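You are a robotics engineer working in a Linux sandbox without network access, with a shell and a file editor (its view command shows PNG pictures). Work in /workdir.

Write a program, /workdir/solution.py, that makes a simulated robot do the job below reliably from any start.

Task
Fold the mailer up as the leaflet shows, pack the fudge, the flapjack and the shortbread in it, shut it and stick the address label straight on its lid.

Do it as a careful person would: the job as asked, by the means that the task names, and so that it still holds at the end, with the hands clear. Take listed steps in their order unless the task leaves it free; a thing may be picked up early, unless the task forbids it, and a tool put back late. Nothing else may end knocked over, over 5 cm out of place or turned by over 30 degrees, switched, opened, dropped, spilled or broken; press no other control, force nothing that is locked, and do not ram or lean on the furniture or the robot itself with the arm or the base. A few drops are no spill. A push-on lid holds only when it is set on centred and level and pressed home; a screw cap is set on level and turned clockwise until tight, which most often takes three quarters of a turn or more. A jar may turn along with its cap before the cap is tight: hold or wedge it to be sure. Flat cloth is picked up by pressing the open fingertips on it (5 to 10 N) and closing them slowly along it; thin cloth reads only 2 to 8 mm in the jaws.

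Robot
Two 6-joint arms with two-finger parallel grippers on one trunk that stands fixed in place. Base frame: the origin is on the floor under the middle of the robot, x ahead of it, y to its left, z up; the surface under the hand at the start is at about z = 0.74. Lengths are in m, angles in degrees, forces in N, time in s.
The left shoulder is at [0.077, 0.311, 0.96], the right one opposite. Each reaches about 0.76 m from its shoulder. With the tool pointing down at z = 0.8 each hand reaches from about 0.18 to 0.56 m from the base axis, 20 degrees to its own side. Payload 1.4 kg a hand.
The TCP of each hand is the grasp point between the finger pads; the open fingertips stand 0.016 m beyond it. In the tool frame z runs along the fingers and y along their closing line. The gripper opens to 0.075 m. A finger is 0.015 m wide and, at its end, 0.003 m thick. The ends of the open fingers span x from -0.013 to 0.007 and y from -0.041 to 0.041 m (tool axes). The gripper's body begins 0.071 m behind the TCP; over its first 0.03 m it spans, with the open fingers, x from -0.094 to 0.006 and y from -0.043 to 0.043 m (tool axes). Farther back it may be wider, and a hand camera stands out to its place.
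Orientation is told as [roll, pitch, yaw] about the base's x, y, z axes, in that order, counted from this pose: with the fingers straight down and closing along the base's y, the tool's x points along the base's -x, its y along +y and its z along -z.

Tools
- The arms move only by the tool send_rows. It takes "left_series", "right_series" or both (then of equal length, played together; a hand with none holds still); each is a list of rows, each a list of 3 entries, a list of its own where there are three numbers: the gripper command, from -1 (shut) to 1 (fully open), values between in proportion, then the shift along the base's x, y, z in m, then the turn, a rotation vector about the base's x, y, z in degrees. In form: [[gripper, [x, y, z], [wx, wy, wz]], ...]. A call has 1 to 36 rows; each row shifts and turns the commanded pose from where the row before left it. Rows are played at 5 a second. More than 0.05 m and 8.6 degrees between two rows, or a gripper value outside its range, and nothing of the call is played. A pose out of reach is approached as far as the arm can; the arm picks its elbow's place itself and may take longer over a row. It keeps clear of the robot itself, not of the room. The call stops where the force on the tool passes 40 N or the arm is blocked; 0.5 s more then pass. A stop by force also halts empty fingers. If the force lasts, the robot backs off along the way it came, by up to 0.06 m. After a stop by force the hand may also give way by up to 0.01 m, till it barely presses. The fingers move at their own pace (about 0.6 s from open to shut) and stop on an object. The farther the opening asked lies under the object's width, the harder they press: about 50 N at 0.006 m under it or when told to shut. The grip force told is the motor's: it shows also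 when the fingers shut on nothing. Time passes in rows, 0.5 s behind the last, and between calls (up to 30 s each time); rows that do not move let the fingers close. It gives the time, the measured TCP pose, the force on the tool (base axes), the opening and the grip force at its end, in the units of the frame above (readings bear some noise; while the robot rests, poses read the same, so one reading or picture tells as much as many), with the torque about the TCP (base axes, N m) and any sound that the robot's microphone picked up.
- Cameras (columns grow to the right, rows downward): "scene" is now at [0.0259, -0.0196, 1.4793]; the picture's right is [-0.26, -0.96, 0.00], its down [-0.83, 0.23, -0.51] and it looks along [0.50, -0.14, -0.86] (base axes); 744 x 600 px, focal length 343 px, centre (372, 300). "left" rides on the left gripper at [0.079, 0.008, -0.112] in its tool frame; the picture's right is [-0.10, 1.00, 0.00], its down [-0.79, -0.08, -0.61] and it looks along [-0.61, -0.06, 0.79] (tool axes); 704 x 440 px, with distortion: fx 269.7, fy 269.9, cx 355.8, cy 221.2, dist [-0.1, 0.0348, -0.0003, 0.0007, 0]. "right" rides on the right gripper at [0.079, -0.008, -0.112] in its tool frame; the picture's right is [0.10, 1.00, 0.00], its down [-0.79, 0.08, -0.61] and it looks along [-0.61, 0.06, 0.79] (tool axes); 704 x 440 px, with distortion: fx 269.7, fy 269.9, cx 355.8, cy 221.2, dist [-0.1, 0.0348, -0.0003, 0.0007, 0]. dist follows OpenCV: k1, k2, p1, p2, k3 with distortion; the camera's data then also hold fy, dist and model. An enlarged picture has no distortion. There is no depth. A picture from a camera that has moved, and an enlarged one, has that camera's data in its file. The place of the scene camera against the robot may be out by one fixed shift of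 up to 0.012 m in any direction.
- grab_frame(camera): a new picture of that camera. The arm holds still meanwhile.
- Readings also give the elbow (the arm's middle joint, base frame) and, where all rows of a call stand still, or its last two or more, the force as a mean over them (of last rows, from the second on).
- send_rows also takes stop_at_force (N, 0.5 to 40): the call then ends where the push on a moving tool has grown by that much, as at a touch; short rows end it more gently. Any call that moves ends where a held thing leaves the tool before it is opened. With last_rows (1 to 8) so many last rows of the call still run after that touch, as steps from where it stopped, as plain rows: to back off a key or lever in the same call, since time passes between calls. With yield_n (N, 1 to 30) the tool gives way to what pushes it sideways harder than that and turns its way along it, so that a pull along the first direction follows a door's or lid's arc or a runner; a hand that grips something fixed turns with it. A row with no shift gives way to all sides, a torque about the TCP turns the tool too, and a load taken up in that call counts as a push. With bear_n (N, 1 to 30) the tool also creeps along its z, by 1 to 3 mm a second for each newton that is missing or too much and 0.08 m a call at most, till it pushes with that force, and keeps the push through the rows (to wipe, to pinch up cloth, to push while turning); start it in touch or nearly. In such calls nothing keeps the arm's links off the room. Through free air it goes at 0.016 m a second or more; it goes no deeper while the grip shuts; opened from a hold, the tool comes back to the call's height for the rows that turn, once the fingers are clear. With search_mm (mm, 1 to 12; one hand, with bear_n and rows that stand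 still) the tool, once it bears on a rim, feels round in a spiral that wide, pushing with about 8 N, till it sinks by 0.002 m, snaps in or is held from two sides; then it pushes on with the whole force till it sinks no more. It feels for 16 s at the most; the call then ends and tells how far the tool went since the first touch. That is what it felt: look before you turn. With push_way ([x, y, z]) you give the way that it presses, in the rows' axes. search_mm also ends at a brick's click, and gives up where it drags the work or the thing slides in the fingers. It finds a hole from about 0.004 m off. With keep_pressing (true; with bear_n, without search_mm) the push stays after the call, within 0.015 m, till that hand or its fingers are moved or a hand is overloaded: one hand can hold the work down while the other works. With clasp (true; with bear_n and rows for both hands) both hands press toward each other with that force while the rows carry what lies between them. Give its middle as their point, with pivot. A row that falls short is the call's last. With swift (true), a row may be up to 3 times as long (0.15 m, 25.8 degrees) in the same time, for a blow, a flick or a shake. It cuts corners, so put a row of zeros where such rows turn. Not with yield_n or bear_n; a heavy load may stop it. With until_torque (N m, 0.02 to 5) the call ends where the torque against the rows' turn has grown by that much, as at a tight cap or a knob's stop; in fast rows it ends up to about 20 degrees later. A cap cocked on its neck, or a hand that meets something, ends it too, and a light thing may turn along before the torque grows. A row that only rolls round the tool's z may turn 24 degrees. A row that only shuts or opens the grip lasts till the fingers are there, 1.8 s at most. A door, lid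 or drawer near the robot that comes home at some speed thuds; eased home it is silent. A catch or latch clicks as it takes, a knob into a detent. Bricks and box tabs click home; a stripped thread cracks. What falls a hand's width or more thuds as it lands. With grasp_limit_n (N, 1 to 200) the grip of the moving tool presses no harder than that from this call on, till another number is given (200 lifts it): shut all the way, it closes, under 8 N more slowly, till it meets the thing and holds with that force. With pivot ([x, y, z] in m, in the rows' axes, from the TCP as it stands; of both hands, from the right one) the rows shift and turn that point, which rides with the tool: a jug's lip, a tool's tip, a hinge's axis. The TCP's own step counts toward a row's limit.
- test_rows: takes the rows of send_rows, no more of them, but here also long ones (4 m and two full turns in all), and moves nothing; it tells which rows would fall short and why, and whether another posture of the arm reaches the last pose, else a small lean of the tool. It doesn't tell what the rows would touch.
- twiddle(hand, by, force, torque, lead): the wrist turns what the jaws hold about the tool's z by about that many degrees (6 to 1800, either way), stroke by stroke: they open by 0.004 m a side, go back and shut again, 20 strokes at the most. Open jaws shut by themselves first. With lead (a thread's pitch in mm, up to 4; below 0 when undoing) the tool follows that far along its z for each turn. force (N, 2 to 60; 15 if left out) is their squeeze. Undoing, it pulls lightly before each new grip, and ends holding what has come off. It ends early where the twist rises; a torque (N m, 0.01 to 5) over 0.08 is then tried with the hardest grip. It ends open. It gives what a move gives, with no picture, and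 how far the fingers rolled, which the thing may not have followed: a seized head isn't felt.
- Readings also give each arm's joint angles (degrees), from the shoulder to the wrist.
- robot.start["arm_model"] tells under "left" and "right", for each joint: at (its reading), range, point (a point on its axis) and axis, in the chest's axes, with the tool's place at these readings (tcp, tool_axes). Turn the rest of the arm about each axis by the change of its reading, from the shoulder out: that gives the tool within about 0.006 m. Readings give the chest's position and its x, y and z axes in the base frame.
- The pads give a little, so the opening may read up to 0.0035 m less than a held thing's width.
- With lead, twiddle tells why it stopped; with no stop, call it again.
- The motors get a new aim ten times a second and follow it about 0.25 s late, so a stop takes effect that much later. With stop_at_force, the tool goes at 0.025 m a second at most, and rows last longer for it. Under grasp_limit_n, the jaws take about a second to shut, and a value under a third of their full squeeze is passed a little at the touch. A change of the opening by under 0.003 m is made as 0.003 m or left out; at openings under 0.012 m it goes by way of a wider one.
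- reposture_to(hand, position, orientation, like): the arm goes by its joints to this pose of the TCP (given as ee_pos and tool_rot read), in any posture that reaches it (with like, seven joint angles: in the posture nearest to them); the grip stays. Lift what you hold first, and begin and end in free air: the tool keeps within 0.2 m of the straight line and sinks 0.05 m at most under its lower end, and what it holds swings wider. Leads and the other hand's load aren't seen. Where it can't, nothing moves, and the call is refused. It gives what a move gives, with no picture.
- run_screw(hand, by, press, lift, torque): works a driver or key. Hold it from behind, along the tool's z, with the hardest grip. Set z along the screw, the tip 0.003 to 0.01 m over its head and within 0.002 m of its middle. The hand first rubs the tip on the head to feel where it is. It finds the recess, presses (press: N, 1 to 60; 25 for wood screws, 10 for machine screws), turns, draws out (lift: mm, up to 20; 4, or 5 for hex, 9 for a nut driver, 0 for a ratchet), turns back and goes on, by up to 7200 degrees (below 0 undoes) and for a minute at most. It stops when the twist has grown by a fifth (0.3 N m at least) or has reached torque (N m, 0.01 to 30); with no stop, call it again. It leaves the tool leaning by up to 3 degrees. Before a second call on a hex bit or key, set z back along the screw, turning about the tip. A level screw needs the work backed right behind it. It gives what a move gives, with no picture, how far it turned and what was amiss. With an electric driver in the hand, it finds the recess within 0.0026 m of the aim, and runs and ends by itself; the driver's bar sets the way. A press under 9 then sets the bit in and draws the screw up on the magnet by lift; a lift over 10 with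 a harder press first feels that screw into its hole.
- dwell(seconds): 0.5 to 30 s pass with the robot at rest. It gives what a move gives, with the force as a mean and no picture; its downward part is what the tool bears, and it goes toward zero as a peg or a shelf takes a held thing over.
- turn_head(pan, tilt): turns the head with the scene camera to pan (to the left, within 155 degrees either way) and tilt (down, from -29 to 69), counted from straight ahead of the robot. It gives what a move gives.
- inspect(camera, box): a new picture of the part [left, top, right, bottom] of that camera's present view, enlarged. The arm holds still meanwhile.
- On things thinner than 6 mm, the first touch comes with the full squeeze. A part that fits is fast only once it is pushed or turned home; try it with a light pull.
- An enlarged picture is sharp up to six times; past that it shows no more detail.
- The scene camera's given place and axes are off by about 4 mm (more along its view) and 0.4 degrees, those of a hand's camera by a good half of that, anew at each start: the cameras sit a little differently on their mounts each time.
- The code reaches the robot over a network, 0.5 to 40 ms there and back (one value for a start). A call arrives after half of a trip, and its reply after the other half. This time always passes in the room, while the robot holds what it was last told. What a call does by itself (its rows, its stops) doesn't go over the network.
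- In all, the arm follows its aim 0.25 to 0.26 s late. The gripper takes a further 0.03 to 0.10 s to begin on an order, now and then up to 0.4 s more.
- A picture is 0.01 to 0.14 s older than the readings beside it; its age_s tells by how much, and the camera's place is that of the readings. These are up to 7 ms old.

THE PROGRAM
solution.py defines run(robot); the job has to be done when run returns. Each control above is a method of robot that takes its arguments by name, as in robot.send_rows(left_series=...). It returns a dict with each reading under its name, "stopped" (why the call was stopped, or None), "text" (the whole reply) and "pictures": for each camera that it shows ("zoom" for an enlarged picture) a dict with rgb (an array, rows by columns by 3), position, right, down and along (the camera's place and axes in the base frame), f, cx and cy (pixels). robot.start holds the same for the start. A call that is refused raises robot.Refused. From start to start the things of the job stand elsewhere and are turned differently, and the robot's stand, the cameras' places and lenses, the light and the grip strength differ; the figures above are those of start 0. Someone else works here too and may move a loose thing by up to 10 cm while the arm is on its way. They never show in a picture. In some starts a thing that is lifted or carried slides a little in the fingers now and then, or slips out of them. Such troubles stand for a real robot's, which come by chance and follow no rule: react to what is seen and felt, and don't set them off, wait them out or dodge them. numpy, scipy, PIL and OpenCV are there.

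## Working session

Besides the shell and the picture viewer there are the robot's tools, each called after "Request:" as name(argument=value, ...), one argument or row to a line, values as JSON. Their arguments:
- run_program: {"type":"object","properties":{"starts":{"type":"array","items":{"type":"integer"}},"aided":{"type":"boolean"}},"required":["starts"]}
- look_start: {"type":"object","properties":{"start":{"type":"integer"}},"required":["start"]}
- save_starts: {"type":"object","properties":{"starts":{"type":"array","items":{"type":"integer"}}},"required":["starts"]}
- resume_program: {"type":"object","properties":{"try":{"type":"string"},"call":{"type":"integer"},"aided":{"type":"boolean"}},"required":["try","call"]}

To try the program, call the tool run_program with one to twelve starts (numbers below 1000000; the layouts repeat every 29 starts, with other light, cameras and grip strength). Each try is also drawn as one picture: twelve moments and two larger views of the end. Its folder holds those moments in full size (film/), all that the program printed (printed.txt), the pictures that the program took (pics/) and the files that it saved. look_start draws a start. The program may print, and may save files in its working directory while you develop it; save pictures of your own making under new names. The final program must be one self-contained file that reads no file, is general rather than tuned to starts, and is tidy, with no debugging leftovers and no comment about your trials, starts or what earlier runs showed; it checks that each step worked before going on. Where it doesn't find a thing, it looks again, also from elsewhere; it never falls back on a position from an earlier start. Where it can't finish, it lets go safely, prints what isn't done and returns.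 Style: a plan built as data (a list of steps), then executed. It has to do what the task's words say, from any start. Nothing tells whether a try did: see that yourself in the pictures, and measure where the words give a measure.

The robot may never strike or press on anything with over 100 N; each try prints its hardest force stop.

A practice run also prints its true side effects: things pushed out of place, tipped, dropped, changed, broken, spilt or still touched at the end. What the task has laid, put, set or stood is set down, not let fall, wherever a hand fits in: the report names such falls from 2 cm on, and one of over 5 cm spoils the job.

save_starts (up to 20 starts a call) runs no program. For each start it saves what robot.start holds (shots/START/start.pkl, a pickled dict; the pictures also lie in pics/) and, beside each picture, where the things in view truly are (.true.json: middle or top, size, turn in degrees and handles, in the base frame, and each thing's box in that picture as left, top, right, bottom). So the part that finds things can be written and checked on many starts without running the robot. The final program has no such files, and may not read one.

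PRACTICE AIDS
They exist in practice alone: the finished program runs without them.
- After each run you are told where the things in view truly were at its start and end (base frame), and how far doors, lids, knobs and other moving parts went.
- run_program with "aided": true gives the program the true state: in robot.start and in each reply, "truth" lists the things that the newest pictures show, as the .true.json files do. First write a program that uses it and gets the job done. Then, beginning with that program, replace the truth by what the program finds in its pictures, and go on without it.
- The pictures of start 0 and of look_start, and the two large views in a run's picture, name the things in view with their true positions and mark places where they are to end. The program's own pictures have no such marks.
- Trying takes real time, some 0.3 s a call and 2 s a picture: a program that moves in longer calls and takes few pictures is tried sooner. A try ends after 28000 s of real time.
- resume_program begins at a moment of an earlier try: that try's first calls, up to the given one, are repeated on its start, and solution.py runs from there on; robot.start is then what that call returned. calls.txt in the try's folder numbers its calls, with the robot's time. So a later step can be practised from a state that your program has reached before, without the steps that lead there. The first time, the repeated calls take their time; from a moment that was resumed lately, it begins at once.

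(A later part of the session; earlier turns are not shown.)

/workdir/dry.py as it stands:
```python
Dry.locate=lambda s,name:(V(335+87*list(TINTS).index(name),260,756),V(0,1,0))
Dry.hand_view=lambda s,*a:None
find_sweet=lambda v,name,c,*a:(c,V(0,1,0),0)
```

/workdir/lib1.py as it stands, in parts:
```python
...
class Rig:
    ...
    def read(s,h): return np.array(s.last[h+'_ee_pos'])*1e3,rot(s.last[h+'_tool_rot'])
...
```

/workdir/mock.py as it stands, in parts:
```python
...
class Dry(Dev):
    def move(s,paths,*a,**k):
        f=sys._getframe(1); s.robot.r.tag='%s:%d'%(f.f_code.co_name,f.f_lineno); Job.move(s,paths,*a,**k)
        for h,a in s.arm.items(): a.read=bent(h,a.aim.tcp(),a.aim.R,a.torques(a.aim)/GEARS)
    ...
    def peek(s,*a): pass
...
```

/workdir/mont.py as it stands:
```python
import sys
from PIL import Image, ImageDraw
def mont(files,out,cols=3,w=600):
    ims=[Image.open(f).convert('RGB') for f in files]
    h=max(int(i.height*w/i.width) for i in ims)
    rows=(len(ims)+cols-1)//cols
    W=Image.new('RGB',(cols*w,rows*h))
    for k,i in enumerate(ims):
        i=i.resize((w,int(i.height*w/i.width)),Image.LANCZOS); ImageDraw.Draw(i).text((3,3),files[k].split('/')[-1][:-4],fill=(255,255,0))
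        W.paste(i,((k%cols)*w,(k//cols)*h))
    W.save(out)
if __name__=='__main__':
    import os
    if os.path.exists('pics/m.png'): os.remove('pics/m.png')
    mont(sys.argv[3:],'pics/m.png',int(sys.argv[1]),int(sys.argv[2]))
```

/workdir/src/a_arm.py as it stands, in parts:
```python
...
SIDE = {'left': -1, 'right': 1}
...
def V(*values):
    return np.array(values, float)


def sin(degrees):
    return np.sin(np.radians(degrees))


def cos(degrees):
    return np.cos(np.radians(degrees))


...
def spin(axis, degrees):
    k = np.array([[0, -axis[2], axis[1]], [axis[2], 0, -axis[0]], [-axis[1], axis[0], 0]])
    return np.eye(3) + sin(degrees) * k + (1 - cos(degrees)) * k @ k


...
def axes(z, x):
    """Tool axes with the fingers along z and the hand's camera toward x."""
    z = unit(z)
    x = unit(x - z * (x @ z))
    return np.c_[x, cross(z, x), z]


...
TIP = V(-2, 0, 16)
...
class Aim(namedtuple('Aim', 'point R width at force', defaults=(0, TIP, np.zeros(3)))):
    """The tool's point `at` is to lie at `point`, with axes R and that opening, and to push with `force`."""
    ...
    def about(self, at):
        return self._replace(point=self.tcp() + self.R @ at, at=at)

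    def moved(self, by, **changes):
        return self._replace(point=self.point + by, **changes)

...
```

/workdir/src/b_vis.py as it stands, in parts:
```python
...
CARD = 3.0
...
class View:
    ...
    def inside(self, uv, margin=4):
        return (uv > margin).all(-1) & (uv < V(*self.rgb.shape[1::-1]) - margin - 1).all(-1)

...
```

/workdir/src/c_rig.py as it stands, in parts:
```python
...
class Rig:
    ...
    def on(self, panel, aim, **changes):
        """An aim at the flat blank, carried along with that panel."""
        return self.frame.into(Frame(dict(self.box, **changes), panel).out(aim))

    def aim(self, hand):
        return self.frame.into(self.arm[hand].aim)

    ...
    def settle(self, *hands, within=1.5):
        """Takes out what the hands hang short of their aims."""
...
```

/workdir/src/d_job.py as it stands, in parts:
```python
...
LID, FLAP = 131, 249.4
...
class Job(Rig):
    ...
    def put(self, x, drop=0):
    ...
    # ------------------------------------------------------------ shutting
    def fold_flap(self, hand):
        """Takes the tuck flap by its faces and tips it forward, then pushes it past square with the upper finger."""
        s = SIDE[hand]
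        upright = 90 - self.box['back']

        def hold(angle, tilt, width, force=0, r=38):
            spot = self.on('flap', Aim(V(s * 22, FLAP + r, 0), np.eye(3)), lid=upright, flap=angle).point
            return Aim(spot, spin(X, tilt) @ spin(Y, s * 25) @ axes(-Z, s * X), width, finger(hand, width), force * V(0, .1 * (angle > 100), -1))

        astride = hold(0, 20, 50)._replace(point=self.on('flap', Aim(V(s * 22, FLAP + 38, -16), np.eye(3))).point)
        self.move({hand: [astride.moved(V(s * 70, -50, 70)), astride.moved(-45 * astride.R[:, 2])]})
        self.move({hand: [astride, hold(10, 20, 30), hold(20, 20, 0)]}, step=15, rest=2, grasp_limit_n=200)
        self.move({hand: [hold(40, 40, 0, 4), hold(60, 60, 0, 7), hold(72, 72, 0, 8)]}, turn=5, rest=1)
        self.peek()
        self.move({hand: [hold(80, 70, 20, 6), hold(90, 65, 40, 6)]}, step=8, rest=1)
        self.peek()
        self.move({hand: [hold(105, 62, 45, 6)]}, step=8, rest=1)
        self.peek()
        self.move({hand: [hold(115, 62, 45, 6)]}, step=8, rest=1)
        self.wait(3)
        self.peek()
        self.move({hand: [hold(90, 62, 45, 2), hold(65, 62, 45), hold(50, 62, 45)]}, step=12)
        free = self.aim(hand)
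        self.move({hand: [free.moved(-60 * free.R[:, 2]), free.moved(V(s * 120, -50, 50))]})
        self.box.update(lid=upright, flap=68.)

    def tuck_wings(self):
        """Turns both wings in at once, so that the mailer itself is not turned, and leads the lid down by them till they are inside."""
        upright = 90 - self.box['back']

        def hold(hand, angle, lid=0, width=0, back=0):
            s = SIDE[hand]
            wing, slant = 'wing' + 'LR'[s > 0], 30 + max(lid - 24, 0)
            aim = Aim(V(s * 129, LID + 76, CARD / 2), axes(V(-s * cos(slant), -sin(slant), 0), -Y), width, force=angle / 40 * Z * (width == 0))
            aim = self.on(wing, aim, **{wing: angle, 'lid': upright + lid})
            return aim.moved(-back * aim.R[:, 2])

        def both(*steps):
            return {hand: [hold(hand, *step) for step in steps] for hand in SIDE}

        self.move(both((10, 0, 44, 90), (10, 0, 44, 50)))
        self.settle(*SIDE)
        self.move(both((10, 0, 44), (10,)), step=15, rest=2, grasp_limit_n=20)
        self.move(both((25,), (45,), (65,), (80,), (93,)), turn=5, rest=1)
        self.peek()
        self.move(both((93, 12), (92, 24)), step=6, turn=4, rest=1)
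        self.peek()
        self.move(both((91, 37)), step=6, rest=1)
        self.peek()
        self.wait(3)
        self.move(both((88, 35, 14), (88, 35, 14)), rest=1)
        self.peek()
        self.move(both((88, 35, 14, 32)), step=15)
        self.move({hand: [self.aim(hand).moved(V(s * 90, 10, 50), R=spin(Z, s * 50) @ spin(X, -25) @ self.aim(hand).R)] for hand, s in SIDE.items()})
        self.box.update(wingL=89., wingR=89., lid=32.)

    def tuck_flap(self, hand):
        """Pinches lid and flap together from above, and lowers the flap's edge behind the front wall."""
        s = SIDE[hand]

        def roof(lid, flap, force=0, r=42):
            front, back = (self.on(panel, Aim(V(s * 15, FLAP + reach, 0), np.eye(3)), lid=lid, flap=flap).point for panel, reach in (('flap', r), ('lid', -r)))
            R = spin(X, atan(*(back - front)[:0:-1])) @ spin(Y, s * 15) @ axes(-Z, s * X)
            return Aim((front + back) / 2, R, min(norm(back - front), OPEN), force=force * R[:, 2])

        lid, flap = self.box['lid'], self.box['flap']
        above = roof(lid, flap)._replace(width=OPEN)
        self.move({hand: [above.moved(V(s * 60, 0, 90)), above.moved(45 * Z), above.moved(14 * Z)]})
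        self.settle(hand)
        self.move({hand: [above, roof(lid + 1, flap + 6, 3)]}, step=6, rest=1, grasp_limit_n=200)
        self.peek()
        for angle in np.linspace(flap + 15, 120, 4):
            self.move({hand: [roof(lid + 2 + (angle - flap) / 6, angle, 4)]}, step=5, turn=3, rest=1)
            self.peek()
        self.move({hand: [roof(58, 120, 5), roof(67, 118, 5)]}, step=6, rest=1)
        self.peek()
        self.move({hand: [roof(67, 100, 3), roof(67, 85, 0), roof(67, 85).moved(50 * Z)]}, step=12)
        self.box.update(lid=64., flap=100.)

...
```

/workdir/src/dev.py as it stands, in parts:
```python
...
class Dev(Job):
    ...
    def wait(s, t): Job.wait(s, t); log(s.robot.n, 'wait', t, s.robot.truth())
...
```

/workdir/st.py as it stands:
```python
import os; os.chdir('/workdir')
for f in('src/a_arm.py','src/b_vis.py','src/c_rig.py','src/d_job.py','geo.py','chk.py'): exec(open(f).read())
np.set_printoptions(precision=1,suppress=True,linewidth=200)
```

Request:
resume_program(
  try="048_start11",
  call=259,
  aided=true,
)

```text
start 11: the program ran to its end; ended at 476 s after 43 calls; force stops 0; side effects: none; picture: runs/050_start11/film.png
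truly, at the start (base frame, m): mailer middle [0.342, -0.106, 0.741], turned -85.0 degrees; fudge middle [0.335, 0.254, 0.756], turned -86.0 degrees; mailer inside top [0.346, -0.106, 0.743], turned -85.0 degrees; flapjack middle [0.422, 0.264, 0.756], turned -83.0 degrees; shortbread middle [0.508, 0.275, 0.756], turned -80.0 degrees; address label middle [0.362, -0.491, 0.815], turned -59.0 degrees; orange t-shirt middle [0.321, 0.461, 0.751], its own corners (two of the hem, then the upper outer ends) [[0.44, 0.485, 0.753], [0.438, 0.42, 0.749], [0.352, 0.391, 0.749], [0.353, 0.534, 0.751]], the middle of its top edge [0.446, 0.464, 0.748], 27% lying open; mailer front wall middle [0.246, -0.114, 0.741], turned to 0.0 degrees (shut 90.0, open 0.0); mailer right front ear middle [0.257, -0.236, 0.741], turned to -0.0 degrees (shut 90.0, open 0.0); mailer right outer wall middle [0.352, -0.239, 0.741], turned to 0.0 degrees (shut 90.0, open 0.0); mailer right wall top middle [0.355, -0.277, 0.741], turned to 0.0 degrees (shut 90.0, open 0.0); mailer back wall middle [0.438, -0.099, 0.741], turned to -0.0 degrees (shut 90.0, open 0.0); mailer right back ear middle [0.446, -0.221, 0.741], turned to 0.0 degrees (shut 90.0, open 0.0); mailer right inner wall middle [0.358, -0.314, 0.741], turned to 0.0 degrees (shut 90.0, open 0.0); mailer left front ear middle [0.237, 0.008, 0.741], turned to -0.0 degrees (shut 90.0, open 0.0); mailer left outer wall middle [0.331, 0.026, 0.741], turned to 0.0 degrees (shut 90.0, open 0.0)
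truly, at the end (base frame, m): mailer middle [0.462, -0.01, 0.741], turned -90.0 degrees; fudge middle [0.465, 0.041, 0.751], turned -6.0 degrees; mailer inside top [0.466, -0.01, 0.743], turned -90.0 degrees; flapjack middle [0.47, -0.071, 0.751], turned 5.0 degrees; shortbread middle [0.466, -0.015, 0.751], turned -1.0 degrees; address label middle [0.362, -0.491, 0.815], turned -59.0 degrees; orange t-shirt middle [0.321, 0.461, 0.751], its own corners (two of the hem, then the upper outer ends) [[0.44, 0.485, 0.753], [0.438, 0.42, 0.749], [0.352, 0.391, 0.749], [0.353, 0.534, 0.751]], the middle of its top edge [0.446, 0.464, 0.748], 27% lying open; label feeder middle [0.394, -0.471, 0.777], turned -59.0 degrees; home bakes board middle [0.422, 0.264, 0.744], turned -83.0 degrees; mailer right lid wing middle [0.49, -0.113, 0.866], turned to 52.3 degrees (shut 90.0, open 0.0); mailer right wall top middle [0.462, -0.105, 0.81], turned to 92.1 degrees (shut 90.0, open 0.0); mailer left lid wing middle [0.49, 0.092, 0.866], turned to 54.1 degrees (shut 90.0, open 0.0); mailer right outer wall middle [0.462, -0.108, 0.776], turned to 89.6 degrees (shut 90.0, open 0.0); mailer left wall top middle [0.463, 0.085, 0.811], turned to 89.7 degrees (shut 90.0, open 0.0); mailer right inner wall middle [0.462, -0.101, 0.776], turned to 87.3 degrees (shut 90.0, open 0.0); mailer left outer wall middle [0.463, 0.089, 0.776], turned to 89.6 degrees (shut 90.0, open 0.0)
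truly, parts that move: mailer front wall turns from 90 (shut) to 0 (open) degrees: 0 at the start, 0 to 91.1 on the way, 90.4 at the end; mailer right front ear turns from 90 (shut) to 0 (open) degrees: -0 at the start, -0 to -0 on the way, -0 at the end; mailer right outer wall turns from 90 (shut) to 0 (open) degrees: 0 at the start, 0 to 89.6 on the way, 89.6 at the end; mailer right wall top turns from 90 (shut) to 0 (open) degrees: 0 at the start, 0 to 92.7 on the way, 92.1 at the end; mailer back wall turns from 90 (shut) to 0 (open) degrees: -0 at the start, -0 to 90.4 on the way, 90.1 at the end; mailer right back ear turns from 90 (shut) to 0 (open) degrees: 0 at the start, 0 to 0 on the way, 0 at the end; mailer right inner wall turns from 90 (shut) to 0 (open) degrees: 0 at the start, 0 to 87.3 on the way, 87.3 at the end; mailer left front ear turns from 90 (shut) to 0 (open) degrees: -0 at the start, -0 to 89.6 on the way, 89.6 at the end
```

```bash
cd /workdir; sed -i 's/| grep -v -E/| sed -E "s\/(fud|fla|sho)\\([^)]*\\) ?\/\/g;s\/back~[0-9]*\/\/" | grep -v -E/' lg; cp lg lg2; sed -i 's/| sed -E "s\/(fud[^"]*" |/|/' lg; ./lg2 200 230
```

```text
/workdir/runs/050_start11
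 fit (374.7 -11.3|-90.6) lid=-2 q0.72 
262 416s grip_front:767 r [1.1 2.3 1.3][0.2 0.1 -0.5] F[0 0 4] w22.6/0 M(382 -6 0|-90 t0) 
263 418s grip_front:768 r [-1.6 1.4 3.1][0.9 0.4 0.4] F[1 -3 2] w2.3/53 M(382 -5 1|-90 t0) 
264 418s grip_front:774 r [-1.7 0.8 0.1][0. 0.5 0.1] F[-2 3 0] w2.3/54 M(383 -5 1|-91 t0) 
265 420s slide:779 r [-2. -5.5 -0.1][-0.7 0.4 0.4] F[0 -3 1] w2.3/53 M(447 -10 1|-89 t0) 
266 421s let_go:813 r [-2.5 -4.4 -0.3][-0.6 0.5 0.4] F[1 -3 2] w30.4/0 M(447 -10 0|-89 t0) 
267 422s let_go:814 r [-0.6 -1.6 -4.2][-0.8 -0.1 0.2] F[-1 5 -3] w30.4/0 M(447 -11 0|-89 t0) 
 fit (439.2 -16.3|-89.2) q0.73 
== saved far at call 269 425s
270 428s fold_flap:1013 r [-0.8 -1.9 -1.3][-0.2 0.5 0.1] F[5 -8 -5] w49.9/0 M(447 -11 0|-89 t0) 
271 430s fold_flap:1014 r [0.2 -3.3 -0.2][-0.3 0.2 0.4] F[4 -4 1] w2.1/53 M(457 -12 1|-88 t0) flap=11 lid=7 
272 434s fold_flap:1015 r [-0.4 -0.6 2.7][0.7 1.1 0.1] F[5 -3 9] w2.1/53 M(458 -11 1|-89 t0) flap=67 lid=6 
273 zoom M(458 -11 0|-89 t0) flap=67 lid=6 
274 435s fold_flap:1017 r [-0.6 0.9 7.6][1.9 1.2 -0.3] F[1 -2 4] w40.3/3 M(458 -11 0|-89 t0) flap=80 lid=6 
275 zoom M(458 -11 0|-89 t0) flap=80 lid=6 
276 436s fold_flap:1019 r [1. 0.8 4.2][1.1 0.6 -0.4] F[0 -3 6] w45.8/2 M(458 -11 0|-89 t0) flap=101 lid=6 
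277 zoom M(458 -11 0|-89 t0) flap=101 lid=6 
278 437s fold_flap:1021 r [0.7 -0.2 1.8][0.7 0.3 -0.4] F[1 -3 6] w45.8/2 M(458 -11 0|-89 t0) flap=116 lid=8 
279 wait 3 M(458 -11 0|-89 t0) flap=116 lid=8 
280 zoom M(458 -11 0|-89 t0) flap=116 lid=8 
281 442s fold_flap:1024 r [1.2 -1.4 -4.5][-0.3 -0.1 -0.1] F[0 -1 -3] w45.5/0 M(458 -11 0|-89 t0) flap=67 
282 444s fold_flap:1026 r [-1.6 0.9 1.2][0.2 0.1 0.1] F[-3 2 -2] w45.5/0 M(458 -11 0|-89 t0) flap=66 
 fit (449.8 -16.1|-89.2) lid=3 flap=65 q0.71 
== saved flap at call 284 447s
285 450s tuck_wings:1043 l [4.1 -0.4 0.5][-0.5 0.2 -0.6] F[-1 -2 2] w43.9/0 r [-1.5 -2.1 0.3][0. 0.5 -0.1] F[0 -5 0] w44.2/0 M(458 -11 0|-89 t0) flap=66 
286 451s settle:585 l [1.4 -1.1 -3.2][-0.5 0.2 -0.2] F[0 2 1] w43.9/0 r [-0.2 -0.7 2.2][0.2 0.3 -0.1] F[-1 -2 0] w44.2/0 M(458 -11 0|-89 t0) flap=66 
287 452s settle:585 l [0.5 -0.6 -3.3][-0.3 0.3 -0.3] F[0 -1 -1] w43.9/0 r [0. 1. -0.3][0.1 -0. -0.1] F[1 1 0] w44.2/0 M(458 -11 0|-89 t0) flap=66 
288 453s settle:585 l [0.1 0.4 -1.5][-0.2 -0. 0.1] F[-1 2 0] w43.9/0 M(458 -11 0|-89 t0) flap=66 
289 457s tuck_wings:1045 l [-0.2 1.3 3.3][0.1 -0.5 -0.2] F[-1 7 0] w2.3/33 r [1. 1. -1.3][-0.1 -0.1 -0.1] F[1 6 -1] w2.3/28 M(458 -11 1|-89 t0) wingR=10 wingL=10 flap=66 
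290 461s tuck_wings:1046 l [-1.8 1.9 4.9][0.9 -1.5 -0.5] F[-4 -2 0] w2.6/22 r [-1.1 0.9 -0.2][-0.1 -0.2 -0.1] F[6 -2 0] w2.3/28 M(458 -11 1|-89 t0) wingR=93 wingL=93 flap=66 
291 zoom M(458 -11 1|-89 t0) wingR=93 wingL=93 flap=66 
292 464s tuck_wings:1048 l [-1.6 3.7 6. ][0.5 -1.4 -0.4] F[-3 0 2] w2.6/22 r [-1.7 3.2 0.4][0.1 0.3 -0.5] F[5 0 7] w2.3/28 M(464 -10 1|-90 t0) wingR=92 wingL=93 flap=66
293 zoom M(464 -10 1|-90 t0) wingR=92 wingL=93 flap=66 lid=22
294 465s tuck_wings:1050 l [0.1 10.1 19.8][2.7 -3.3 0.7] F[-1 3 4] w2.6/23 r [-2.3 7.9 14.1][0.5 0.1 -1.5] F[3 0 2] w2.3/28 M(462 -10 0|-90 t0) wingR=92 wingL=94 flap=66 lid=24
295 zoom M(462 -10 0|-90 t0) wingR=92 wingL=94 flap=66 lid=24
296 wait 3 M(462 -10 0|-90 t0) wingR=92 wingL=94 flap=66 lid=25
297 470s tuck_wings:1053 l [-0.8 1.6 5.2][0.6 -2.1 -0.1] F[0 0 0] w13.8/0 r [-1.4 2.2 -0.5][-2.5 -2.8 -0.9] F[-1 0 -2] w14.3/0 M(462 -10 0|-90 t0) wingR=52 wingL=54 lid=10
298 zoom M(462 -10 0|-90 t0) wingR=52 wingL=54 lid=10
299 471s tuck_wings:1055 l [-1.8 0.6 -0.8][-0.4 -0.6 -0.4] F[2 2 -1] w13.8/0 r [-1.3 2.2 -5.5][-3.1 -3.8 -0.3] F[-1 3 -5] w14.3/0 M(462 -10 0|-90 t0) wingR=52 wingL=54 flap=66
300 474s tuck_wings:1056 l [-0.5 -1.1 0.9][0.5 -0.7 0.1] F[3 -2 -5] w13.8/0 r [-0.4 2. -0.4][-0.3 -0.5 -0.2] F[1 5 -1] w14.3/0 M(462 -10 0|-90 t0) wingR=52 wingL=54 flap=66
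302 zoom M(462 -10 0|-90 t0) wingR=52 wingL=54 
 fit (454.1 -15.1|-90.5) lid=32 flap=48 wingR=89 wingL=89 q0.61 
== saved wings at call 302 476s
309_zoom 311_zoom 319_zoom 324_zoom 326_zoom 328_zoom 331_zoom 335_zoom 343_zoom 345_zoom 347_zoom 350_zoom 354_zoom 
```

```bash
cd /workdir; P=runs/050_start11/pics; python3 mont.py 2 700 $P/345_zoom.png $P/347_zoom.png $P/350_zoom.png $P/354_zoom.png; ls runs/050_start11/film
```

```text
00_411s.png
01_411s.png
02_433s.png
03_433s.png
04_433s.png
05_433s.png
06_457s.png
07_457s.png
08_457s.png
09_457s.png
10_476s.png
11_476s.png
```

View /workdir/pics/m.png

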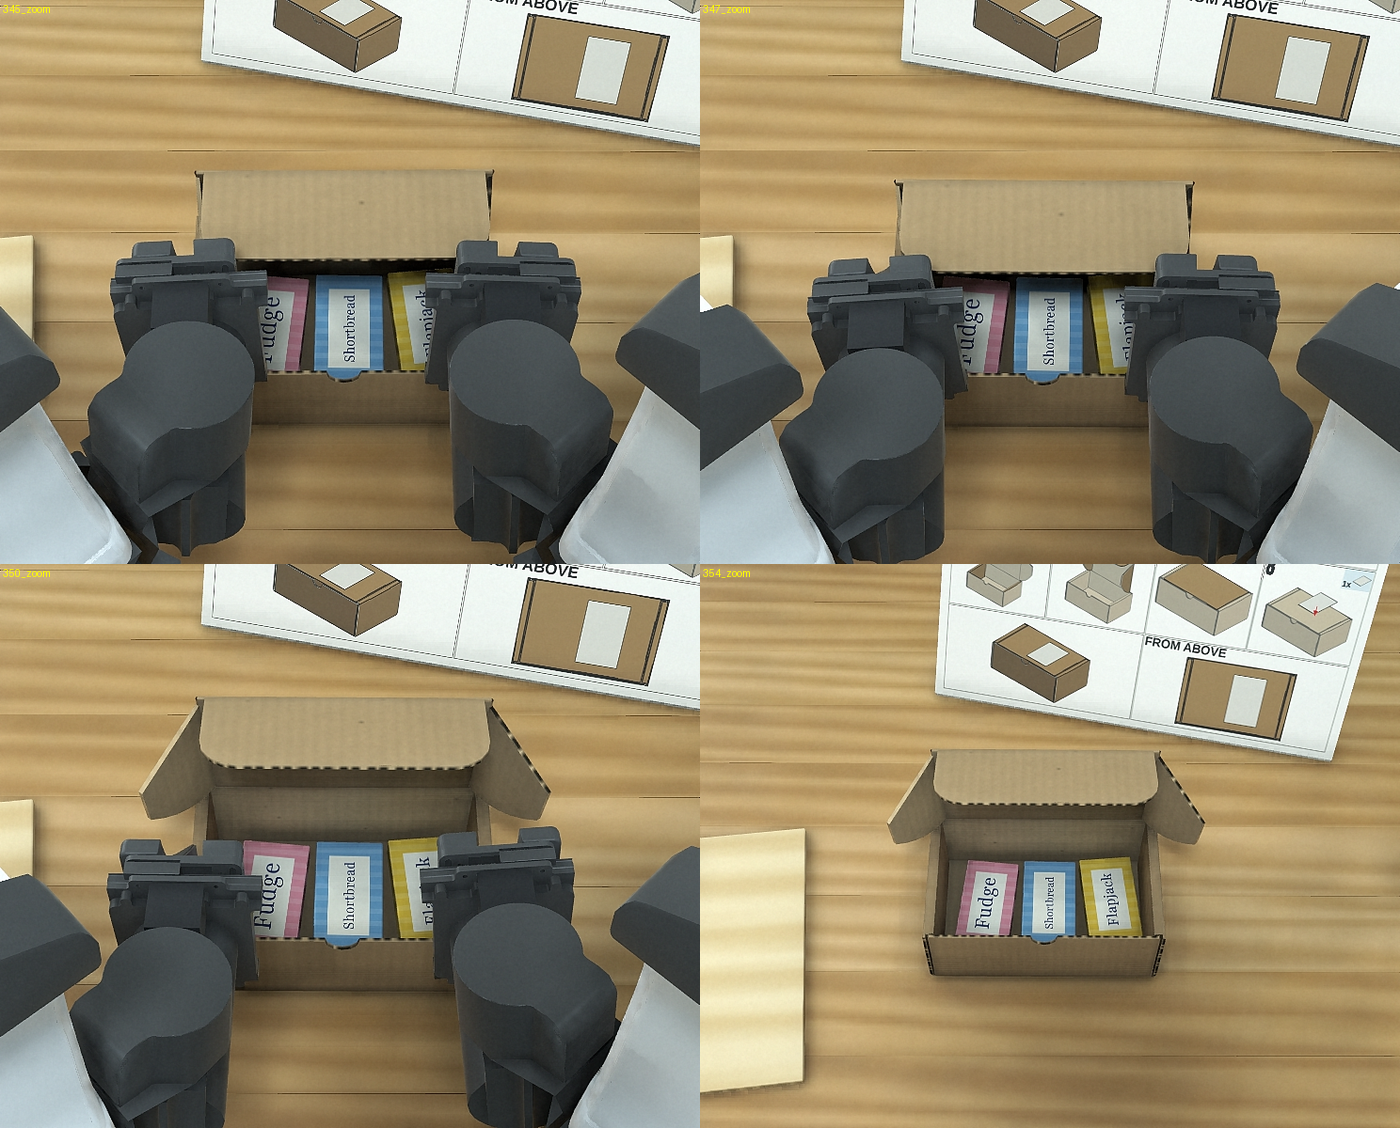

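```bash
cd /workdir; python3 - <<'E'
s=open('src/d_job.py').read()
a=s.index("        self.move(both((25,), (45,), (65,), (80,), (93,))"); b=s.index("        self.move({hand: [self.aim(hand).moved(V(s * 90, 10, 50)")
s=s[:a]+'''        self.move(both((25,), (45,), (65,), (80,), (93,)), turn=5, rest=1)
        self.move(both((93, 12), (92, 24)), step=6, turn=4, rest=1)
        self.move(both((92, 24)), rest=3, grasp_limit_n=6)
        self.peek()
        self.move(both((91, 32)), step=4, rest=1)
        self.peek()
        self.move(both((91, 40)), step=4, rest=1)
        self.peek()
        self.move(both((91, 48)), step=4, rest=1)
        self.peek()
        self.wait(5)
        self.move(both((88, 45, 14), (88, 45, 14)), rest=1)
        self.peek()
        self.move(both((88, 45, 14, 32)), step=15)
'''+s[b:]
s=s.replace("wingR=89., lid=32.)","wingR=89., lid=40.)").replace("Aim(V(s * 129, LID + 76","Aim(V(s * 127, LID + 76")
open('src/d_job.py','w').write(s)
E
./mk 048 pack2; python3 mock.py
```

```text
resume 048_start11 259
y0 None 96s
   tuck_wings:1050 {'r j4': 2}
   tuck_wings:1052 {'l j4': 1, 'r j4': 1}
   tuck_wings:1054 {'l j4': 0}
   tuck_wings:1057 {'l j4': 2}
   tuck_wings:1059 {'l j4': 3, 'r j4': 2}
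   tuck_flap:1074 {'r j4': 1}
```

Request:
resume_program(
  try="048_start11",
  call=259,
  aided=true,
)

```text
start 11: the program ran to its end; ended at 482 s after 47 calls; force stops 0; side effects: none; picture: runs/051_start11/film.png
truly, at the start (base frame, m): mailer middle [0.342, -0.106, 0.741], turned -85.0 degrees; fudge middle [0.335, 0.254, 0.756], turned -86.0 degrees; mailer inside top [0.346, -0.106, 0.743], turned -85.0 degrees; flapjack middle [0.422, 0.264, 0.756], turned -83.0 degrees; shortbread middle [0.508, 0.275, 0.756], turned -80.0 degrees; address label middle [0.362, -0.491, 0.815], turned -59.0 degrees; orange t-shirt middle [0.321, 0.461, 0.751], its own corners (two of the hem, then the upper outer ends) [[0.44, 0.485, 0.753], [0.438, 0.42, 0.749], [0.352, 0.391, 0.749], [0.353, 0.534, 0.751]], the middle of its top edge [0.446, 0.464, 0.748], 27% lying open; mailer front wall middle [0.246, -0.114, 0.741], turned to 0.0 degrees (shut 90.0, open 0.0); mailer right front ear middle [0.257, -0.236, 0.741], turned to -0.0 degrees (shut 90.0, open 0.0); mailer right outer wall middle [0.352, -0.239, 0.741], turned to 0.0 degrees (shut 90.0, open 0.0); mailer right wall top middle [0.355, -0.277, 0.741], turned to 0.0 degrees (shut 90.0, open 0.0); mailer back wall middle [0.438, -0.099, 0.741], turned to -0.0 degrees (shut 90.0, open 0.0); mailer right back ear middle [0.446, -0.221, 0.741], turned to 0.0 degrees (shut 90.0, open 0.0); mailer right inner wall middle [0.358, -0.314, 0.741], turned to 0.0 degrees (shut 90.0, open 0.0); mailer left front ear middle [0.237, 0.008, 0.741], turned to -0.0 degrees (shut 90.0, open 0.0); mailer left outer wall middle [0.331, 0.026, 0.741], turned to 0.0 degrees (shut 90.0, open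 0.0)
truly, at the end (base frame, m): mailer middle [0.457, -0.011, 0.741], turned -90.0 degrees; fudge middle [0.46, 0.04, 0.751], turned -6.0 degrees; mailer inside top [0.461, -0.011, 0.743], turned -90.0 degrees; flapjack middle [0.466, -0.071, 0.751], turned 5.0 degrees; shortbread middle [0.461, -0.016, 0.751], turned 0.0 degrees; address label middle [0.362, -0.491, 0.815], turned -59.0 degrees; orange t-shirt middle [0.321, 0.461, 0.751], its own corners (two of the hem, then the upper outer ends) [[0.44, 0.485, 0.753], [0.438, 0.42, 0.749], [0.352, 0.391, 0.749], [0.353, 0.534, 0.751]], the middle of its top edge [0.446, 0.464, 0.748], 27% lying open; label feeder middle [0.394, -0.471, 0.777], turned -59.0 degrees; home bakes board middle [0.422, 0.264, 0.744], turned -83.0 degrees; mailer right lid wing middle [0.484, -0.113, 0.865], turned to 53.5 degrees (shut 90.0, open 0.0); mailer right wall top middle [0.457, -0.106, 0.81], turned to 92.1 degrees (shut 90.0, open 0.0); mailer left lid wing middle [0.483, 0.09, 0.865], turned to 56.8 degrees (shut 90.0, open 0.0); mailer right outer wall middle [0.457, -0.109, 0.776], turned to 89.6 degrees (shut 90.0, open 0.0); mailer left wall top middle [0.457, 0.084, 0.811], turned to 89.7 degrees (shut 90.0, open 0.0); mailer right inner wall middle [0.457, -0.102, 0.776], turned to 87.3 degrees (shut 90.0, open 0.0); mailer left outer wall middle [0.457, 0.088, 0.776], turned to 89.6 degrees (shut 90.0, open 0.0)
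truly, parts that move: mailer front wall turns from 90 (shut) to 0 (open) degrees: 0 at the start, 0 to 91.1 on the way, 90.3 at the end; mailer right front ear turns from 90 (shut) to 0 (open) degrees: -0 at the start, -0 to -0 on the way, -0 at the end; mailer right outer wall turns from 90 (shut) to 0 (open) degrees: 0 at the start, 0 to 89.6 on the way, 89.6 at the end; mailer right wall top turns from 90 (shut) to 0 (open) degrees: 0 at the start, 0 to 92.7 on the way, 92.1 at the end; mailer back wall turns from 90 (shut) to 0 (open) degrees: -0 at the start, -0 to 91.1 on the way, 91.1 at the end; mailer right back ear turns from 90 (shut) to 0 (open) degrees: 0 at the start, 0 to 0 on the way, 0 at the end; mailer right inner wall turns from 90 (shut) to 0 (open) degrees: 0 at the start, 0 to 87.3 on the way, 87.3 at the end; mailer left front ear turns from 90 (shut) to 0 (open) degrees: -0 at the start, -0 to 89.6 on the way, 89.6 at the end
```

```bash
cd /workdir; ./lg2 200 230 | sed -n '/saved flap/,$p' | grep -v settle
```

```text
== saved flap at call 284 447s
285 450s tuck_wings:1043 l [4.3 0.1 1. ][-0.7 0.2 -0.9] F[-1 -1 1] w43.9/0 r [-0.6 -0.6 2.5][0.5 0.4 -0.1] F[3 4 1] w44.2/0 M(454 -12 0|-88 t0) flap=32 
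289 457s tuck_wings:1045 l [0. 0.8 4.8][0.3 -0.5 -0. ] F[1 -9 0] w2.3/32 r [-0.4 1.1 -0.7][-0.1 0.1 -0. ] F[5 11 0] w2.6/29 M(454 -12 1|-89 t0) wingR=10 wingL=10 flap=31 
290 461s tuck_wings:1046 l [-2.3 2.4 6.5][1.2 -1.6 -0.3] F[-4 -2 1] w2.6/22 r [-1.6 -0.3 0.5][0. -0. 0.3] F[4 -2 0] w2.3/28 M(454 -12 1|-89 t0) wingR=92 wingL=93 flap=31 
291 463s tuck_wings:1047 l [-1.9 3.4 7.7][0.5 -1.7 0. ] F[-2 1 0] w2.6/22 r [-2.1 3.2 0.9][0.3 0.3 -0.5] F[5 -2 7] w2.3/28 M(460 -11 1|-89 t0) wingR=92 wingL=93 lid=22 flap=31
292 465s tuck_wings:1048 l [-1.8 3.4 7.6][0.5 -1.7 0. ] F[-2 1 3] w2.9/7 r [-2. 3.1 1. ][0.3 0.3 -0.5] F[3 1 3] w2.3/28 M(460 -11 1|-89 t0) wingR=92 wingL=94 lid=22 flap=31
293 zoom M(460 -11 1|-89 t0) wingR=92 wingL=94 lid=22 flap=31
294 466s tuck_wings:1050 l [-0.2 7.3 15.9][2. -3.2 0.6] F[-3 2 4] w3.1/8 r [-2.5 6.8 9.6][0.9 0.6 -0.9] F[2 -1 0] w2.3/28 M(458 -11 0|-90 t0) wingR=91 wingL=94 lid=23 flap=31
295 zoom M(458 -11 0|-90 t0) wingR=91 wingL=94 lid=23 flap=31
296 468s tuck_wings:1052 l [0.2 10.3 25.4][3.4 -4.8 0.8] F[-3 3 4] w3.4/10 r [-3.1 8.7 18.4][0.8 0.1 -1.2] F[3 0 3] w2.3/28 M(457 -11 0|-90 t0) wingR=91 wingL=95 lid=24 flap=31
297 zoom M(457 -11 0|-90 t0) wingR=91 wingL=95 lid=24 flap=31
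298 469s tuck_wings:1054 l [2.2 11.7 32.9][3.6 -5. 0.9] F[-4 0 4] w3.6/7 r [-3.9 10.4 26.4][2.1 1.1 -1.8] F[4 -1 5] w2.3/28 M(457 -11 0|-90 t0) wingR=92 wingL=97 lid=26 flap=31
299 zoom M(457 -11 0|-90 t0) wingR=92 wingL=97 lid=26 flap=31
300 wait 5 M(457 -11 0|-90 t0) wingR=92 wingL=97 lid=27 flap=31
301 476s tuck_wings:1057 l [-0.6 2.5 9.6][-0. -1. 0.2] F[1 1 2] w13.8/0 r [-0.6 0.6 -0.8][-2.6 -2.9 -0.7] F[-1 -1 -2] w14.3/0 M(457 -11 0|-90 t0) wingL=57 wingR=54 lid=12
302 zoom M(457 -11 0|-90 t0) wingL=57 wingR=54 lid=12
303 477s tuck_wings:1059 l [-2.4 3.2 4.9][-1.7 1.1 0. ] F[2 2 -8] w13.8/0 r [0.3 2.1 -2.5][-4.5 -5.6 -0.1] F[1 -1 -6] w14.3/0 M(457 -11 0|-90 t0) wingR=54 wingL=57 lid=12
304 479s tuck_wings:1060 l [0.3 0.2 2.1][1. -0.5 0.4] F[1 -2 -1] w13.8/0 r [-0.6 0.9 -1.4][0. -0. -0.] F[-1 -2 3] w14.3/0 M(457 -11 0|-90 t0) wingR=54 wingL=57 flap=31
306 zoom M(457 -11 0|-90 t0) wingR=54 wingL=57 
 fit (449.1 -15.8|-90.2) lid=39 flap=69 wingR=89 wingL=89 q0.61 flap~4.6
== saved wings at call 306 482s
309_zoom 311_zoom 319_zoom 324_zoom 326_zoom 328_zoom 331_zoom 335_zoom 345_zoom 347_zoom 349_zoom 351_zoom 354_zoom 359_zoom 
```

```bash
cd /workdir; ./lg2 200 230 | sed -n '/saved far/,/saved flap/p' | grep -v zoom
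```

```text
== saved far at call 269 425s
270 428s fold_flap:1013 r [-1.6 -1.1 -0.8][-0. 0.3 0.4] F[4 -6 -1] w49.9/0 M(448 -11 0|-89 t0) 
271 430s fold_flap:1014 r [-0.1 -5.6 -4.4][-1.5 -0.2 0.1] F[2 -3 0] w2.1/53 M(455 -12 2|-89 t1) flap=10 lid=7 
272 434s fold_flap:1015 r [0.1 -0.4 0.4][0.4 1. 0.2] F[1 0 7] w2.1/53 M(454 -12 0|-88 t0) flap=65 lid=6 
274 435s fold_flap:1017 r [-1.1 2.8 11.8][2.7 1.6 -0.2] F[5 -4 6] w40.3/2 M(454 -12 0|-88 t0) flap=61 lid=8 
276 437s fold_flap:1019 r [-0.6 5.9 21.2][3.9 2.4 -0.8] F[1 -2 7] w45.8/2 M(454 -12 0|-88 t0) flap=59 lid=8 
278 438s fold_flap:1021 r [-2.1 6.7 25.5][4.5 2.9 -0.9] F[2 -3 8] w46.0/3 M(454 -12 0|-88 t0) flap=59 lid=8 
279 wait 3 M(454 -12 0|-88 t0) flap=59 lid=8 
281 443s fold_flap:1024 r [0.4 1. 0.7][0.5 0.2 -0.1] F[0 1 -2] w45.5/1 M(454 -12 0|-88 t0) flap=40 lid=8 
282 444s fold_flap:1026 r [-2. 1.4 2.2][0.2 0.4 0.1] F[-5 5 0] w45.5/0 M(454 -12 0|-88 t0) flap=32 
 fit (445.8 -17.6|-88.8) lid=3 flap=67 q0.67 flap~2.6
== saved flap at call 284 447s
```

```bash
cd /workdir
python3 - <<'E'
s=open('src/d_job.py').read()
a=s.index("    def fold_flap"); b=s.index('    def tuck_flap')
s=s[:a]+'''    def fold_flap(self, hand):
        """Takes the tuck flap by its faces and tips it past square, bearing down on the lid so that the mailer stays put."""
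        s = SIDE[hand]
        upright = 90 - self.box['back']

        def hold(angle, lid=0, width=0, force=0):
            slanted = spin(Z, s * 25) @ axes(-Y, s * X).T.T
            return self.on('flap', Aim(V(s * 22, FLAP + 44, CARD / 2), axes(V(-s * sin(25), -cos(25), 0), s * X), width), lid=upright + lid, flap=angle)._replace(force=-force * Z)

        astride = hold(12, self.box['lid'] - upright, 50)
        self.move({hand: [astride.moved(V(s * 70, -50, 70)), astride.moved(-45 * astride.R[:, 2])]})
        self.settle(hand)
        self.move({hand: [astride, astride._replace(width=0)]}, step=15, rest=2, grasp_limit_n=200)
        self.move({hand: [hold(35, -2, 0, 4), hold(60, -6, 0, 6), hold(80, -11, 0, 6), hold(102, -16, 0, 6)]}, turn=5, rest=1)
        self.wait(6)
        self.peek()
        self.move({hand: [hold(80, -8, 0, 3), hold(58), hold(58, 0, 24), hold(58, 0, 24)]})
        free = self.aim(hand)
        self.move({hand: [free.moved(-50 * free.R[:, 2]), free.moved(V(s * 120, -50, 50))]})
        self.box.update(lid=upright, flap=56.)

    def tuck_wings(self):
        """Turns both wings in at once, so that the mailer itself is not turned, and leads the lid down by them till they are inside."""
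        upright = 90 - self.box['back']

        def hold(hand, angle, lid=0, width=0, back=0):
            s = SIDE[hand]
            wing, slant = 'wing' + 'LR'[s > 0], 36 + max(lid - 32, 0)
            aim = Aim(V(s * 127, LID + 78, 0), axes(V(-s * cos(slant), -sin(slant), 0), -Y), width, V(-2, -s * max(width, CARD) / 2, 16), angle / 40 * Z * (width < 12))
            aim = self.on(wing, aim, **{wing: angle, 'lid': upright + lid})
            return aim.moved(-back * aim.R[:, 2])

        def both(*steps):
            return {hand: [hold(hand, *step) for step in steps] for hand in SIDE}

        self.move(both((-8, 0, 44, 90), (-8, 0, 44, 50)))
        self.settle(*SIDE)
        self.move(both((-8, 0, 44), (10,)), step=15, rest=2, grasp_limit_n=200)
        self.move(both((25,), (45,), (65,), (80,), (93,)), turn=5, rest=1)
        self.move(both((93, 12), (92, 24), (91, 33)), step=6, turn=4, rest=1)
        self.peek()
        self.move(both((93, 33, 9)), rest=3)
        self.peek()
        self.move(both((93, 41, 9)), step=4, rest=1)
        self.peek()
        self.move(both((93, 50, 9)), step=4, rest=1)
        self.peek()
        self.wait(5)
        self.move(both((84, 48, 14), (84, 48, 14)), rest=1)
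        self.peek()
        self.move(both((84, 48, 14, 32)), step=15)
        self.move({hand: [self.aim(hand).moved(V(s * 90, 10, 50), R=spin(Z, s * 50) @ spin(X, -25) @ self.aim(hand).R)] for hand, s in SIDE.items()})
        self.box.update(wingL=89., wingR=89., lid=40.)

'''+s[b:]
s=s.replace("            slanted = spin(Z, s * 25) @ axes(-Y, s * X).T.T\n","")
s=s.replace('''        self.move(both((-8, 0, 44, 90), (-8, 0, 44, 50)))
        self.settle(*SIDE)
        self.move(both((-8, 0, 44), (10,)), step=15, rest=2, grasp_limit_n=200)''','''        astride = {hand: hold(hand, 10).about(TIP)._replace(width=44, force=np.zeros(3)) for hand in SIDE}
        self.move({hand: [aim.moved(-back * aim.R[:, 2]) for back in (90, 50)] for hand, aim in astride.items()})
        self.settle(*SIDE)
        self.move({hand: [aim, aim._replace(width=0)] for hand, aim in astride.items()}, step=15, rest=2, grasp_limit_n=200)''')
open('src/d_job.py','w').write(s)
E
./mk 048 pack2; python3 mock.py
```

```text
resume 048_start11 259
y0 None 96s
   fold_flap:1012 {'r reach': 5}
   settle:585 {'r reach': 5, 'r j4': 3}
   fold_flap:1014 {'r reach': 9}
   tuck_wings:1042 {'l j4': 2}
   tuck_wings:1044 {'l j4': 0, 'r j4': 3}
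   tuck_wings:1046 {'l j4': 1, 'r j4': 2}
   tuck_wings:1048 {'r j4': 0, 'l j4': 0}
   tuck_wings:1051 {'l j4': 1}
   tuck_wings:1053 {'l j4': 3, 'r j4': 2}
   tuck_wings:1054 {'r j4': 2}
   tuck_flap:1068 {'r j4': 0}
```

```bash
cd /workdir; python3 - <<'E'
s=open('src/d_job.py').read()
s=s.replace("astride = hold(12, self.box['lid'] - upright, 50)","astride = hold(24, self.box['lid'] - upright, 56).moved(19 * Y)")
s=s.replace("self.move({hand: [astride, astride._replace(width=0)]}, step=15, rest=2, grasp_limit_n=200)\n        self.move({hand: [hold(35","self.move({hand: [astride, hold(12, 0, 30), hold(24)]}, step=12, rest=2, grasp_limit_n=200)\n        self.move({hand: [hold(35")
s=s.replace("hold(12, 0, 30), hold(24)]","astride.moved(-8 * Y, width=30), hold(24)]")
open('src/d_job.py','w').write(s)
E
./mk 048 pack2; python3 mock.py | grep -v tuck_wings
```

```text
resume 048_start11 259
y0 None 96s
   settle:585 {'r j4': 3}
   tuck_flap:1068 {'r j4': 0}
```

Request:
resume_program(
  try="048_start11",
  call=259,
  aided=true,
)

```text
start 11: the program ran to its end; ended at 482 s after 42 calls; force stops 0; side effects: none; picture: runs/052_start11/film.png
truly, at the start (base frame, m): mailer middle [0.342, -0.106, 0.741], turned -85.0 degrees; fudge middle [0.335, 0.254, 0.756], turned -86.0 degrees; mailer inside top [0.346, -0.106, 0.743], turned -85.0 degrees; flapjack middle [0.422, 0.264, 0.756], turned -83.0 degrees; shortbread middle [0.508, 0.275, 0.756], turned -80.0 degrees; address label middle [0.362, -0.491, 0.815], turned -59.0 degrees; orange t-shirt middle [0.321, 0.461, 0.751], its own corners (two of the hem, then the upper outer ends) [[0.44, 0.485, 0.753], [0.438, 0.42, 0.749], [0.352, 0.391, 0.749], [0.353, 0.534, 0.751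]], the middle of its top edge [0.446, 0.464, 0.748], 27% lying open; mailer front wall middle [0.246, -0.114, 0.741], turned to 0.0 degrees (shut 90.0, open 0.0); mailer right front ear middle [0.257, -0.236, 0.741], turned to -0.0 degrees (shut 90.0, open 0.0); mailer right outer wall middle [0.352, -0.239, 0.741], turned to 0.0 degrees (shut 90.0, open 0.0); mailer right wall top middle [0.355, -0.277, 0.741], turned to 0.0 degrees (shut 90.0, open 0.0); mailer back wall middle [0.438, -0.099, 0.741], turned to -0.0 degrees (shut 90.0, open 0.0); mailer right back ear middle [0.446, -0.221, 0.741], turned to 0.0 degrees (shut 90.0, open 0.0); mailer right inner wall middle [0.358, -0.314, 0.741], turned to 0.0 degrees (shut 90.0, open 0.0); mailer left front ear middle [0.237, 0.008, 0.741], turned to -0.0 degrees (shut 90.0, open 0.0); mailer left outer wall middle [0.331, 0.026, 0.741], turned to 0.0 degrees (shut 90.0, open 0.0)
truly, at the end (base frame, m): mailer middle [0.471, -0.007, 0.741], turned -89.0 degrees; fudge middle [0.476, 0.044, 0.751], turned -6.0 degrees; mailer inside top [0.475, -0.007, 0.743], turned -89.0 degrees; flapjack middle [0.481, -0.067, 0.751], turned 6.0 degrees; shortbread middle [0.475, -0.012, 0.751], turned 0.0 degrees; address label middle [0.362, -0.491, 0.815], turned -59.0 degrees; orange t-shirt middle [0.321, 0.461, 0.751], its own corners (two of the hem, then the upper outer ends) [[0.44, 0.485, 0.753], [0.438, 0.42, 0.749], [0.352, 0.391, 0.749], [0.353, 0.534, 0.751]], the middle of its top edge [0.446, 0.464, 0.748], 27% lying open; label feeder middle [0.394, -0.471, 0.777], turned -59.0 degrees; home bakes board middle [0.422, 0.264, 0.744], turned -83.0 degrees; mailer right lid wing middle [0.501, -0.109, 0.865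], turned to 54.9 degrees (shut 90.0, open 0.0); mailer right wall top middle [0.473, -0.103, 0.81], turned to 92.2 degrees (shut 90.0, open 0.0); mailer left lid wing middle [0.496, 0.095, 0.865], turned to 54.4 degrees (shut 90.0, open 0.0); mailer left wall top middle [0.469, 0.088, 0.811], turned to 89.8 degrees (shut 90.0, open 0.0); mailer right outer wall middle [0.474, -0.106, 0.776], turned to 89.6 degrees (shut 90.0, open 0.0); mailer right inner wall middle [0.473, -0.099, 0.776], turned to 87.2 degrees (shut 90.0, open 0.0); mailer left outer wall middle [0.469, 0.091, 0.776], turned to 89.6 degrees (shut 90.0, open 0.0)
truly, parts that move: mailer front wall turns from 90 (shut) to 0 (open) degrees: 0 at the start, 0 to 91.1 on the way, 90.3 at the end; mailer right front ear turns from 90 (shut) to 0 (open) degrees: -0 at the start, -0 to -0 on the way, -0 at the end; mailer right outer wall turns from 90 (shut) to 0 (open) degrees: 0 at the start, 0 to 89.6 on the way, 89.6 at the end; mailer right wall top turns from 90 (shut) to 0 (open) degrees: 0 at the start, 0 to 92.7 on the way, 92.2 at the end; mailer back wall turns from 90 (shut) to 0 (open) degrees: -0 at the start, -0 to 90.7 on the way, 90 at the end; mailer right back ear turns from 90 (shut) to 0 (open) degrees: 0 at the start, 0 to 0 on the way, 0 at the end; mailer right inner wall turns from 90 (shut) to 0 (open) degrees: 0 at the start, 0 to 87.2 on the way, 87.2 at the end; mailer left front ear turns from 90 (shut) to 0 (open) degrees: -0 at the start, -0 to 89.6 on the way, 89.6 at the end
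```

```bash
cd /workdir; ./lg2 200 230 | sed -n '/saved far/,$p' | grep -v -E 'settle|zoom M'
```

```text
== saved far at call 269 424s
270 428s fold_flap:1012 r [-0.4 -1.9 -0.7][-0. 0.5 0.2] F[5 -9 -5] w55.9/0 M(448 -10 0|-89 t0) 
273 432s fold_flap:1014 r [1. 0.3 -1.3][-0.5 -0.4 0.2] F[-1 2 2] w2.1/53 M(464 -11 0|-88 t0) flap=14 lid=9 
274 436s fold_flap:1015 r [0.8 0.8 6.4][1.4 1. -0.7] F[0 -1 7] w2.1/53 M(466 -10 5|-89 t4) flap=92 
275 wait 6 M(466 -10 4|-89 t3) flap=92 
277 444s fold_flap:1018 r [0.8 1.6 -2.5][0.2 -0.6 -0.5] F[0 1 -2] w23.9/0 M(466 -9 0|-89 t0) flap=55 lid=3 
278 446s fold_flap:1020 r [0.7 2.8 0.8][0.2 -0.3 -0.5] F[-3 3 0] w23.9/0 M(466 -9 0|-89 t0) flap=53 lid=2 
 fit (457.6 -14.7|-89.1) lid=3 flap=52 q0.71 
== saved flap at call 280 448s
281 452s tuck_wings:1038 l [3. -0.2 0.5][-0.6 0. -0.4] F[-1 -2 2] w44.2/0 r [-0.7 -0.7 3.2][0.5 0.5 -0.3] F[1 0 2] w44.2/0 M(466 -9 0|-89 t0) flap=53 lid=2 
285 457s tuck_wings:1040 l [-0.9 -0.2 4. ][0.4 -0.2 0.2] F[-1 -1 0] w2.1/53 r [0.7 1.9 1.7][0.5 0.1 -0.2] F[-1 -2 0] w2.1/53 M(466 -10 0|-88 t0) wingR=11 wingL=10 flap=53 
286 462s tuck_wings:1041 l [-3.1 0.5 4.8][1. -1.2 -0.2] F[-9 -6 -1] w2.1/52 r [-2.6 3.5 2.5][0.7 0. 0.1] F[4 -1 0] w2.1/53 M(468 -11 1|-87 t0) wingR=95 wingL=91 flap=53 
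287 464s tuck_wings:1042 l [-4.7 2.3 8.6][-0.5 -0.9 0.2] F[-2 1 3] w2.1/53 r [-4.8 5.1 7.1][-1.2 -0.1 -0.6] F[4 1 2] w2.1/53 M(473 -8 2|-88 t1) wingR=93 wingL=90 flap=51 lid=30
289 466s tuck_wings:1044 l [1.1 1.1 8.5][0.8 -2.6 -1.2] F[-3 0 2] w8.3/1 r [-7.1 3.1 5.5][-1.4 -1.3 0.7] F[3 1 2] w8.3/0 M(472 -7 0|-89 t0) wingR=99 wingL=99 flap=51 lid=24
291 468s tuck_wings:1046 l [8.2 0.3 9.7][-0.8 -0.7 -2.4] F[0 0 -1] w8.1/0 r [-12.5 2.1 2. ][-1.9 -2.2 1.5] F[0 1 -2] w8.3/0 M(471 -7 0|-89 t0) wingL=54 wingR=55 lid=11
293 469s tuck_wings:1048 l [10.9 -0.5 8.7][-1.5 0.1 -2.9] F[0 0 -1] w8.1/0 r [-14.8 1.7 1.4][-4.1 -3.7 2.5] F[0 0 -1] w8.3/0 M(471 -7 0|-89 t0) wingL=54 wingR=55 lid=11
295 wait 5 M(471 -7 0|-89 t0) wingL=54 wingR=55 lid=11
296 476s tuck_wings:1051 l [-0.8 -1.6 3.4][-3. 2.4 -0.1] F[1 0 -2] w14.0/0 r [-1.5 1. -3.8][-5.7 -5.7 -0.6] F[-1 1 -2] w14.0/0 M(471 -7 0|-89 t0) wingL=54 wingR=55 lid=11
298 477s tuck_wings:1053 l [-2.1 -0.9 2.6][-4.6 4.8 -0.2] F[1 4 -7] w14.0/0 r [-1. 1.7 -6.8][-5.8 -6.6 -0.3] F[-1 2 -4] w14.0/0 M(471 -7 0|-89 t0) wingL=54 wingR=55 lid=11
299 480s tuck_wings:1054 l [0.5 -2.1 0.5][0.5 -0.3 0.2] F[2 -1 -3] w14.0/0 r [0.1 2.4 -1.1][-0.1 -0.3 -0.2] F[-3 -1 -3] w14.0/0 M(471 -7 0|-89 t0) wingL=54 wingR=55 flap=51
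 fit (463.2 -12.6|-88.8) lid=40 flap=52 wingR=89 wingL=89 q0.63 flap~3.0
== saved wings at call 301 482s
309_zoom 311_zoom 319_zoom 327_zoom 331_zoom 340_zoom 342_zoom 344_zoom 346_zoom 349_zoom 353_zoom 
```

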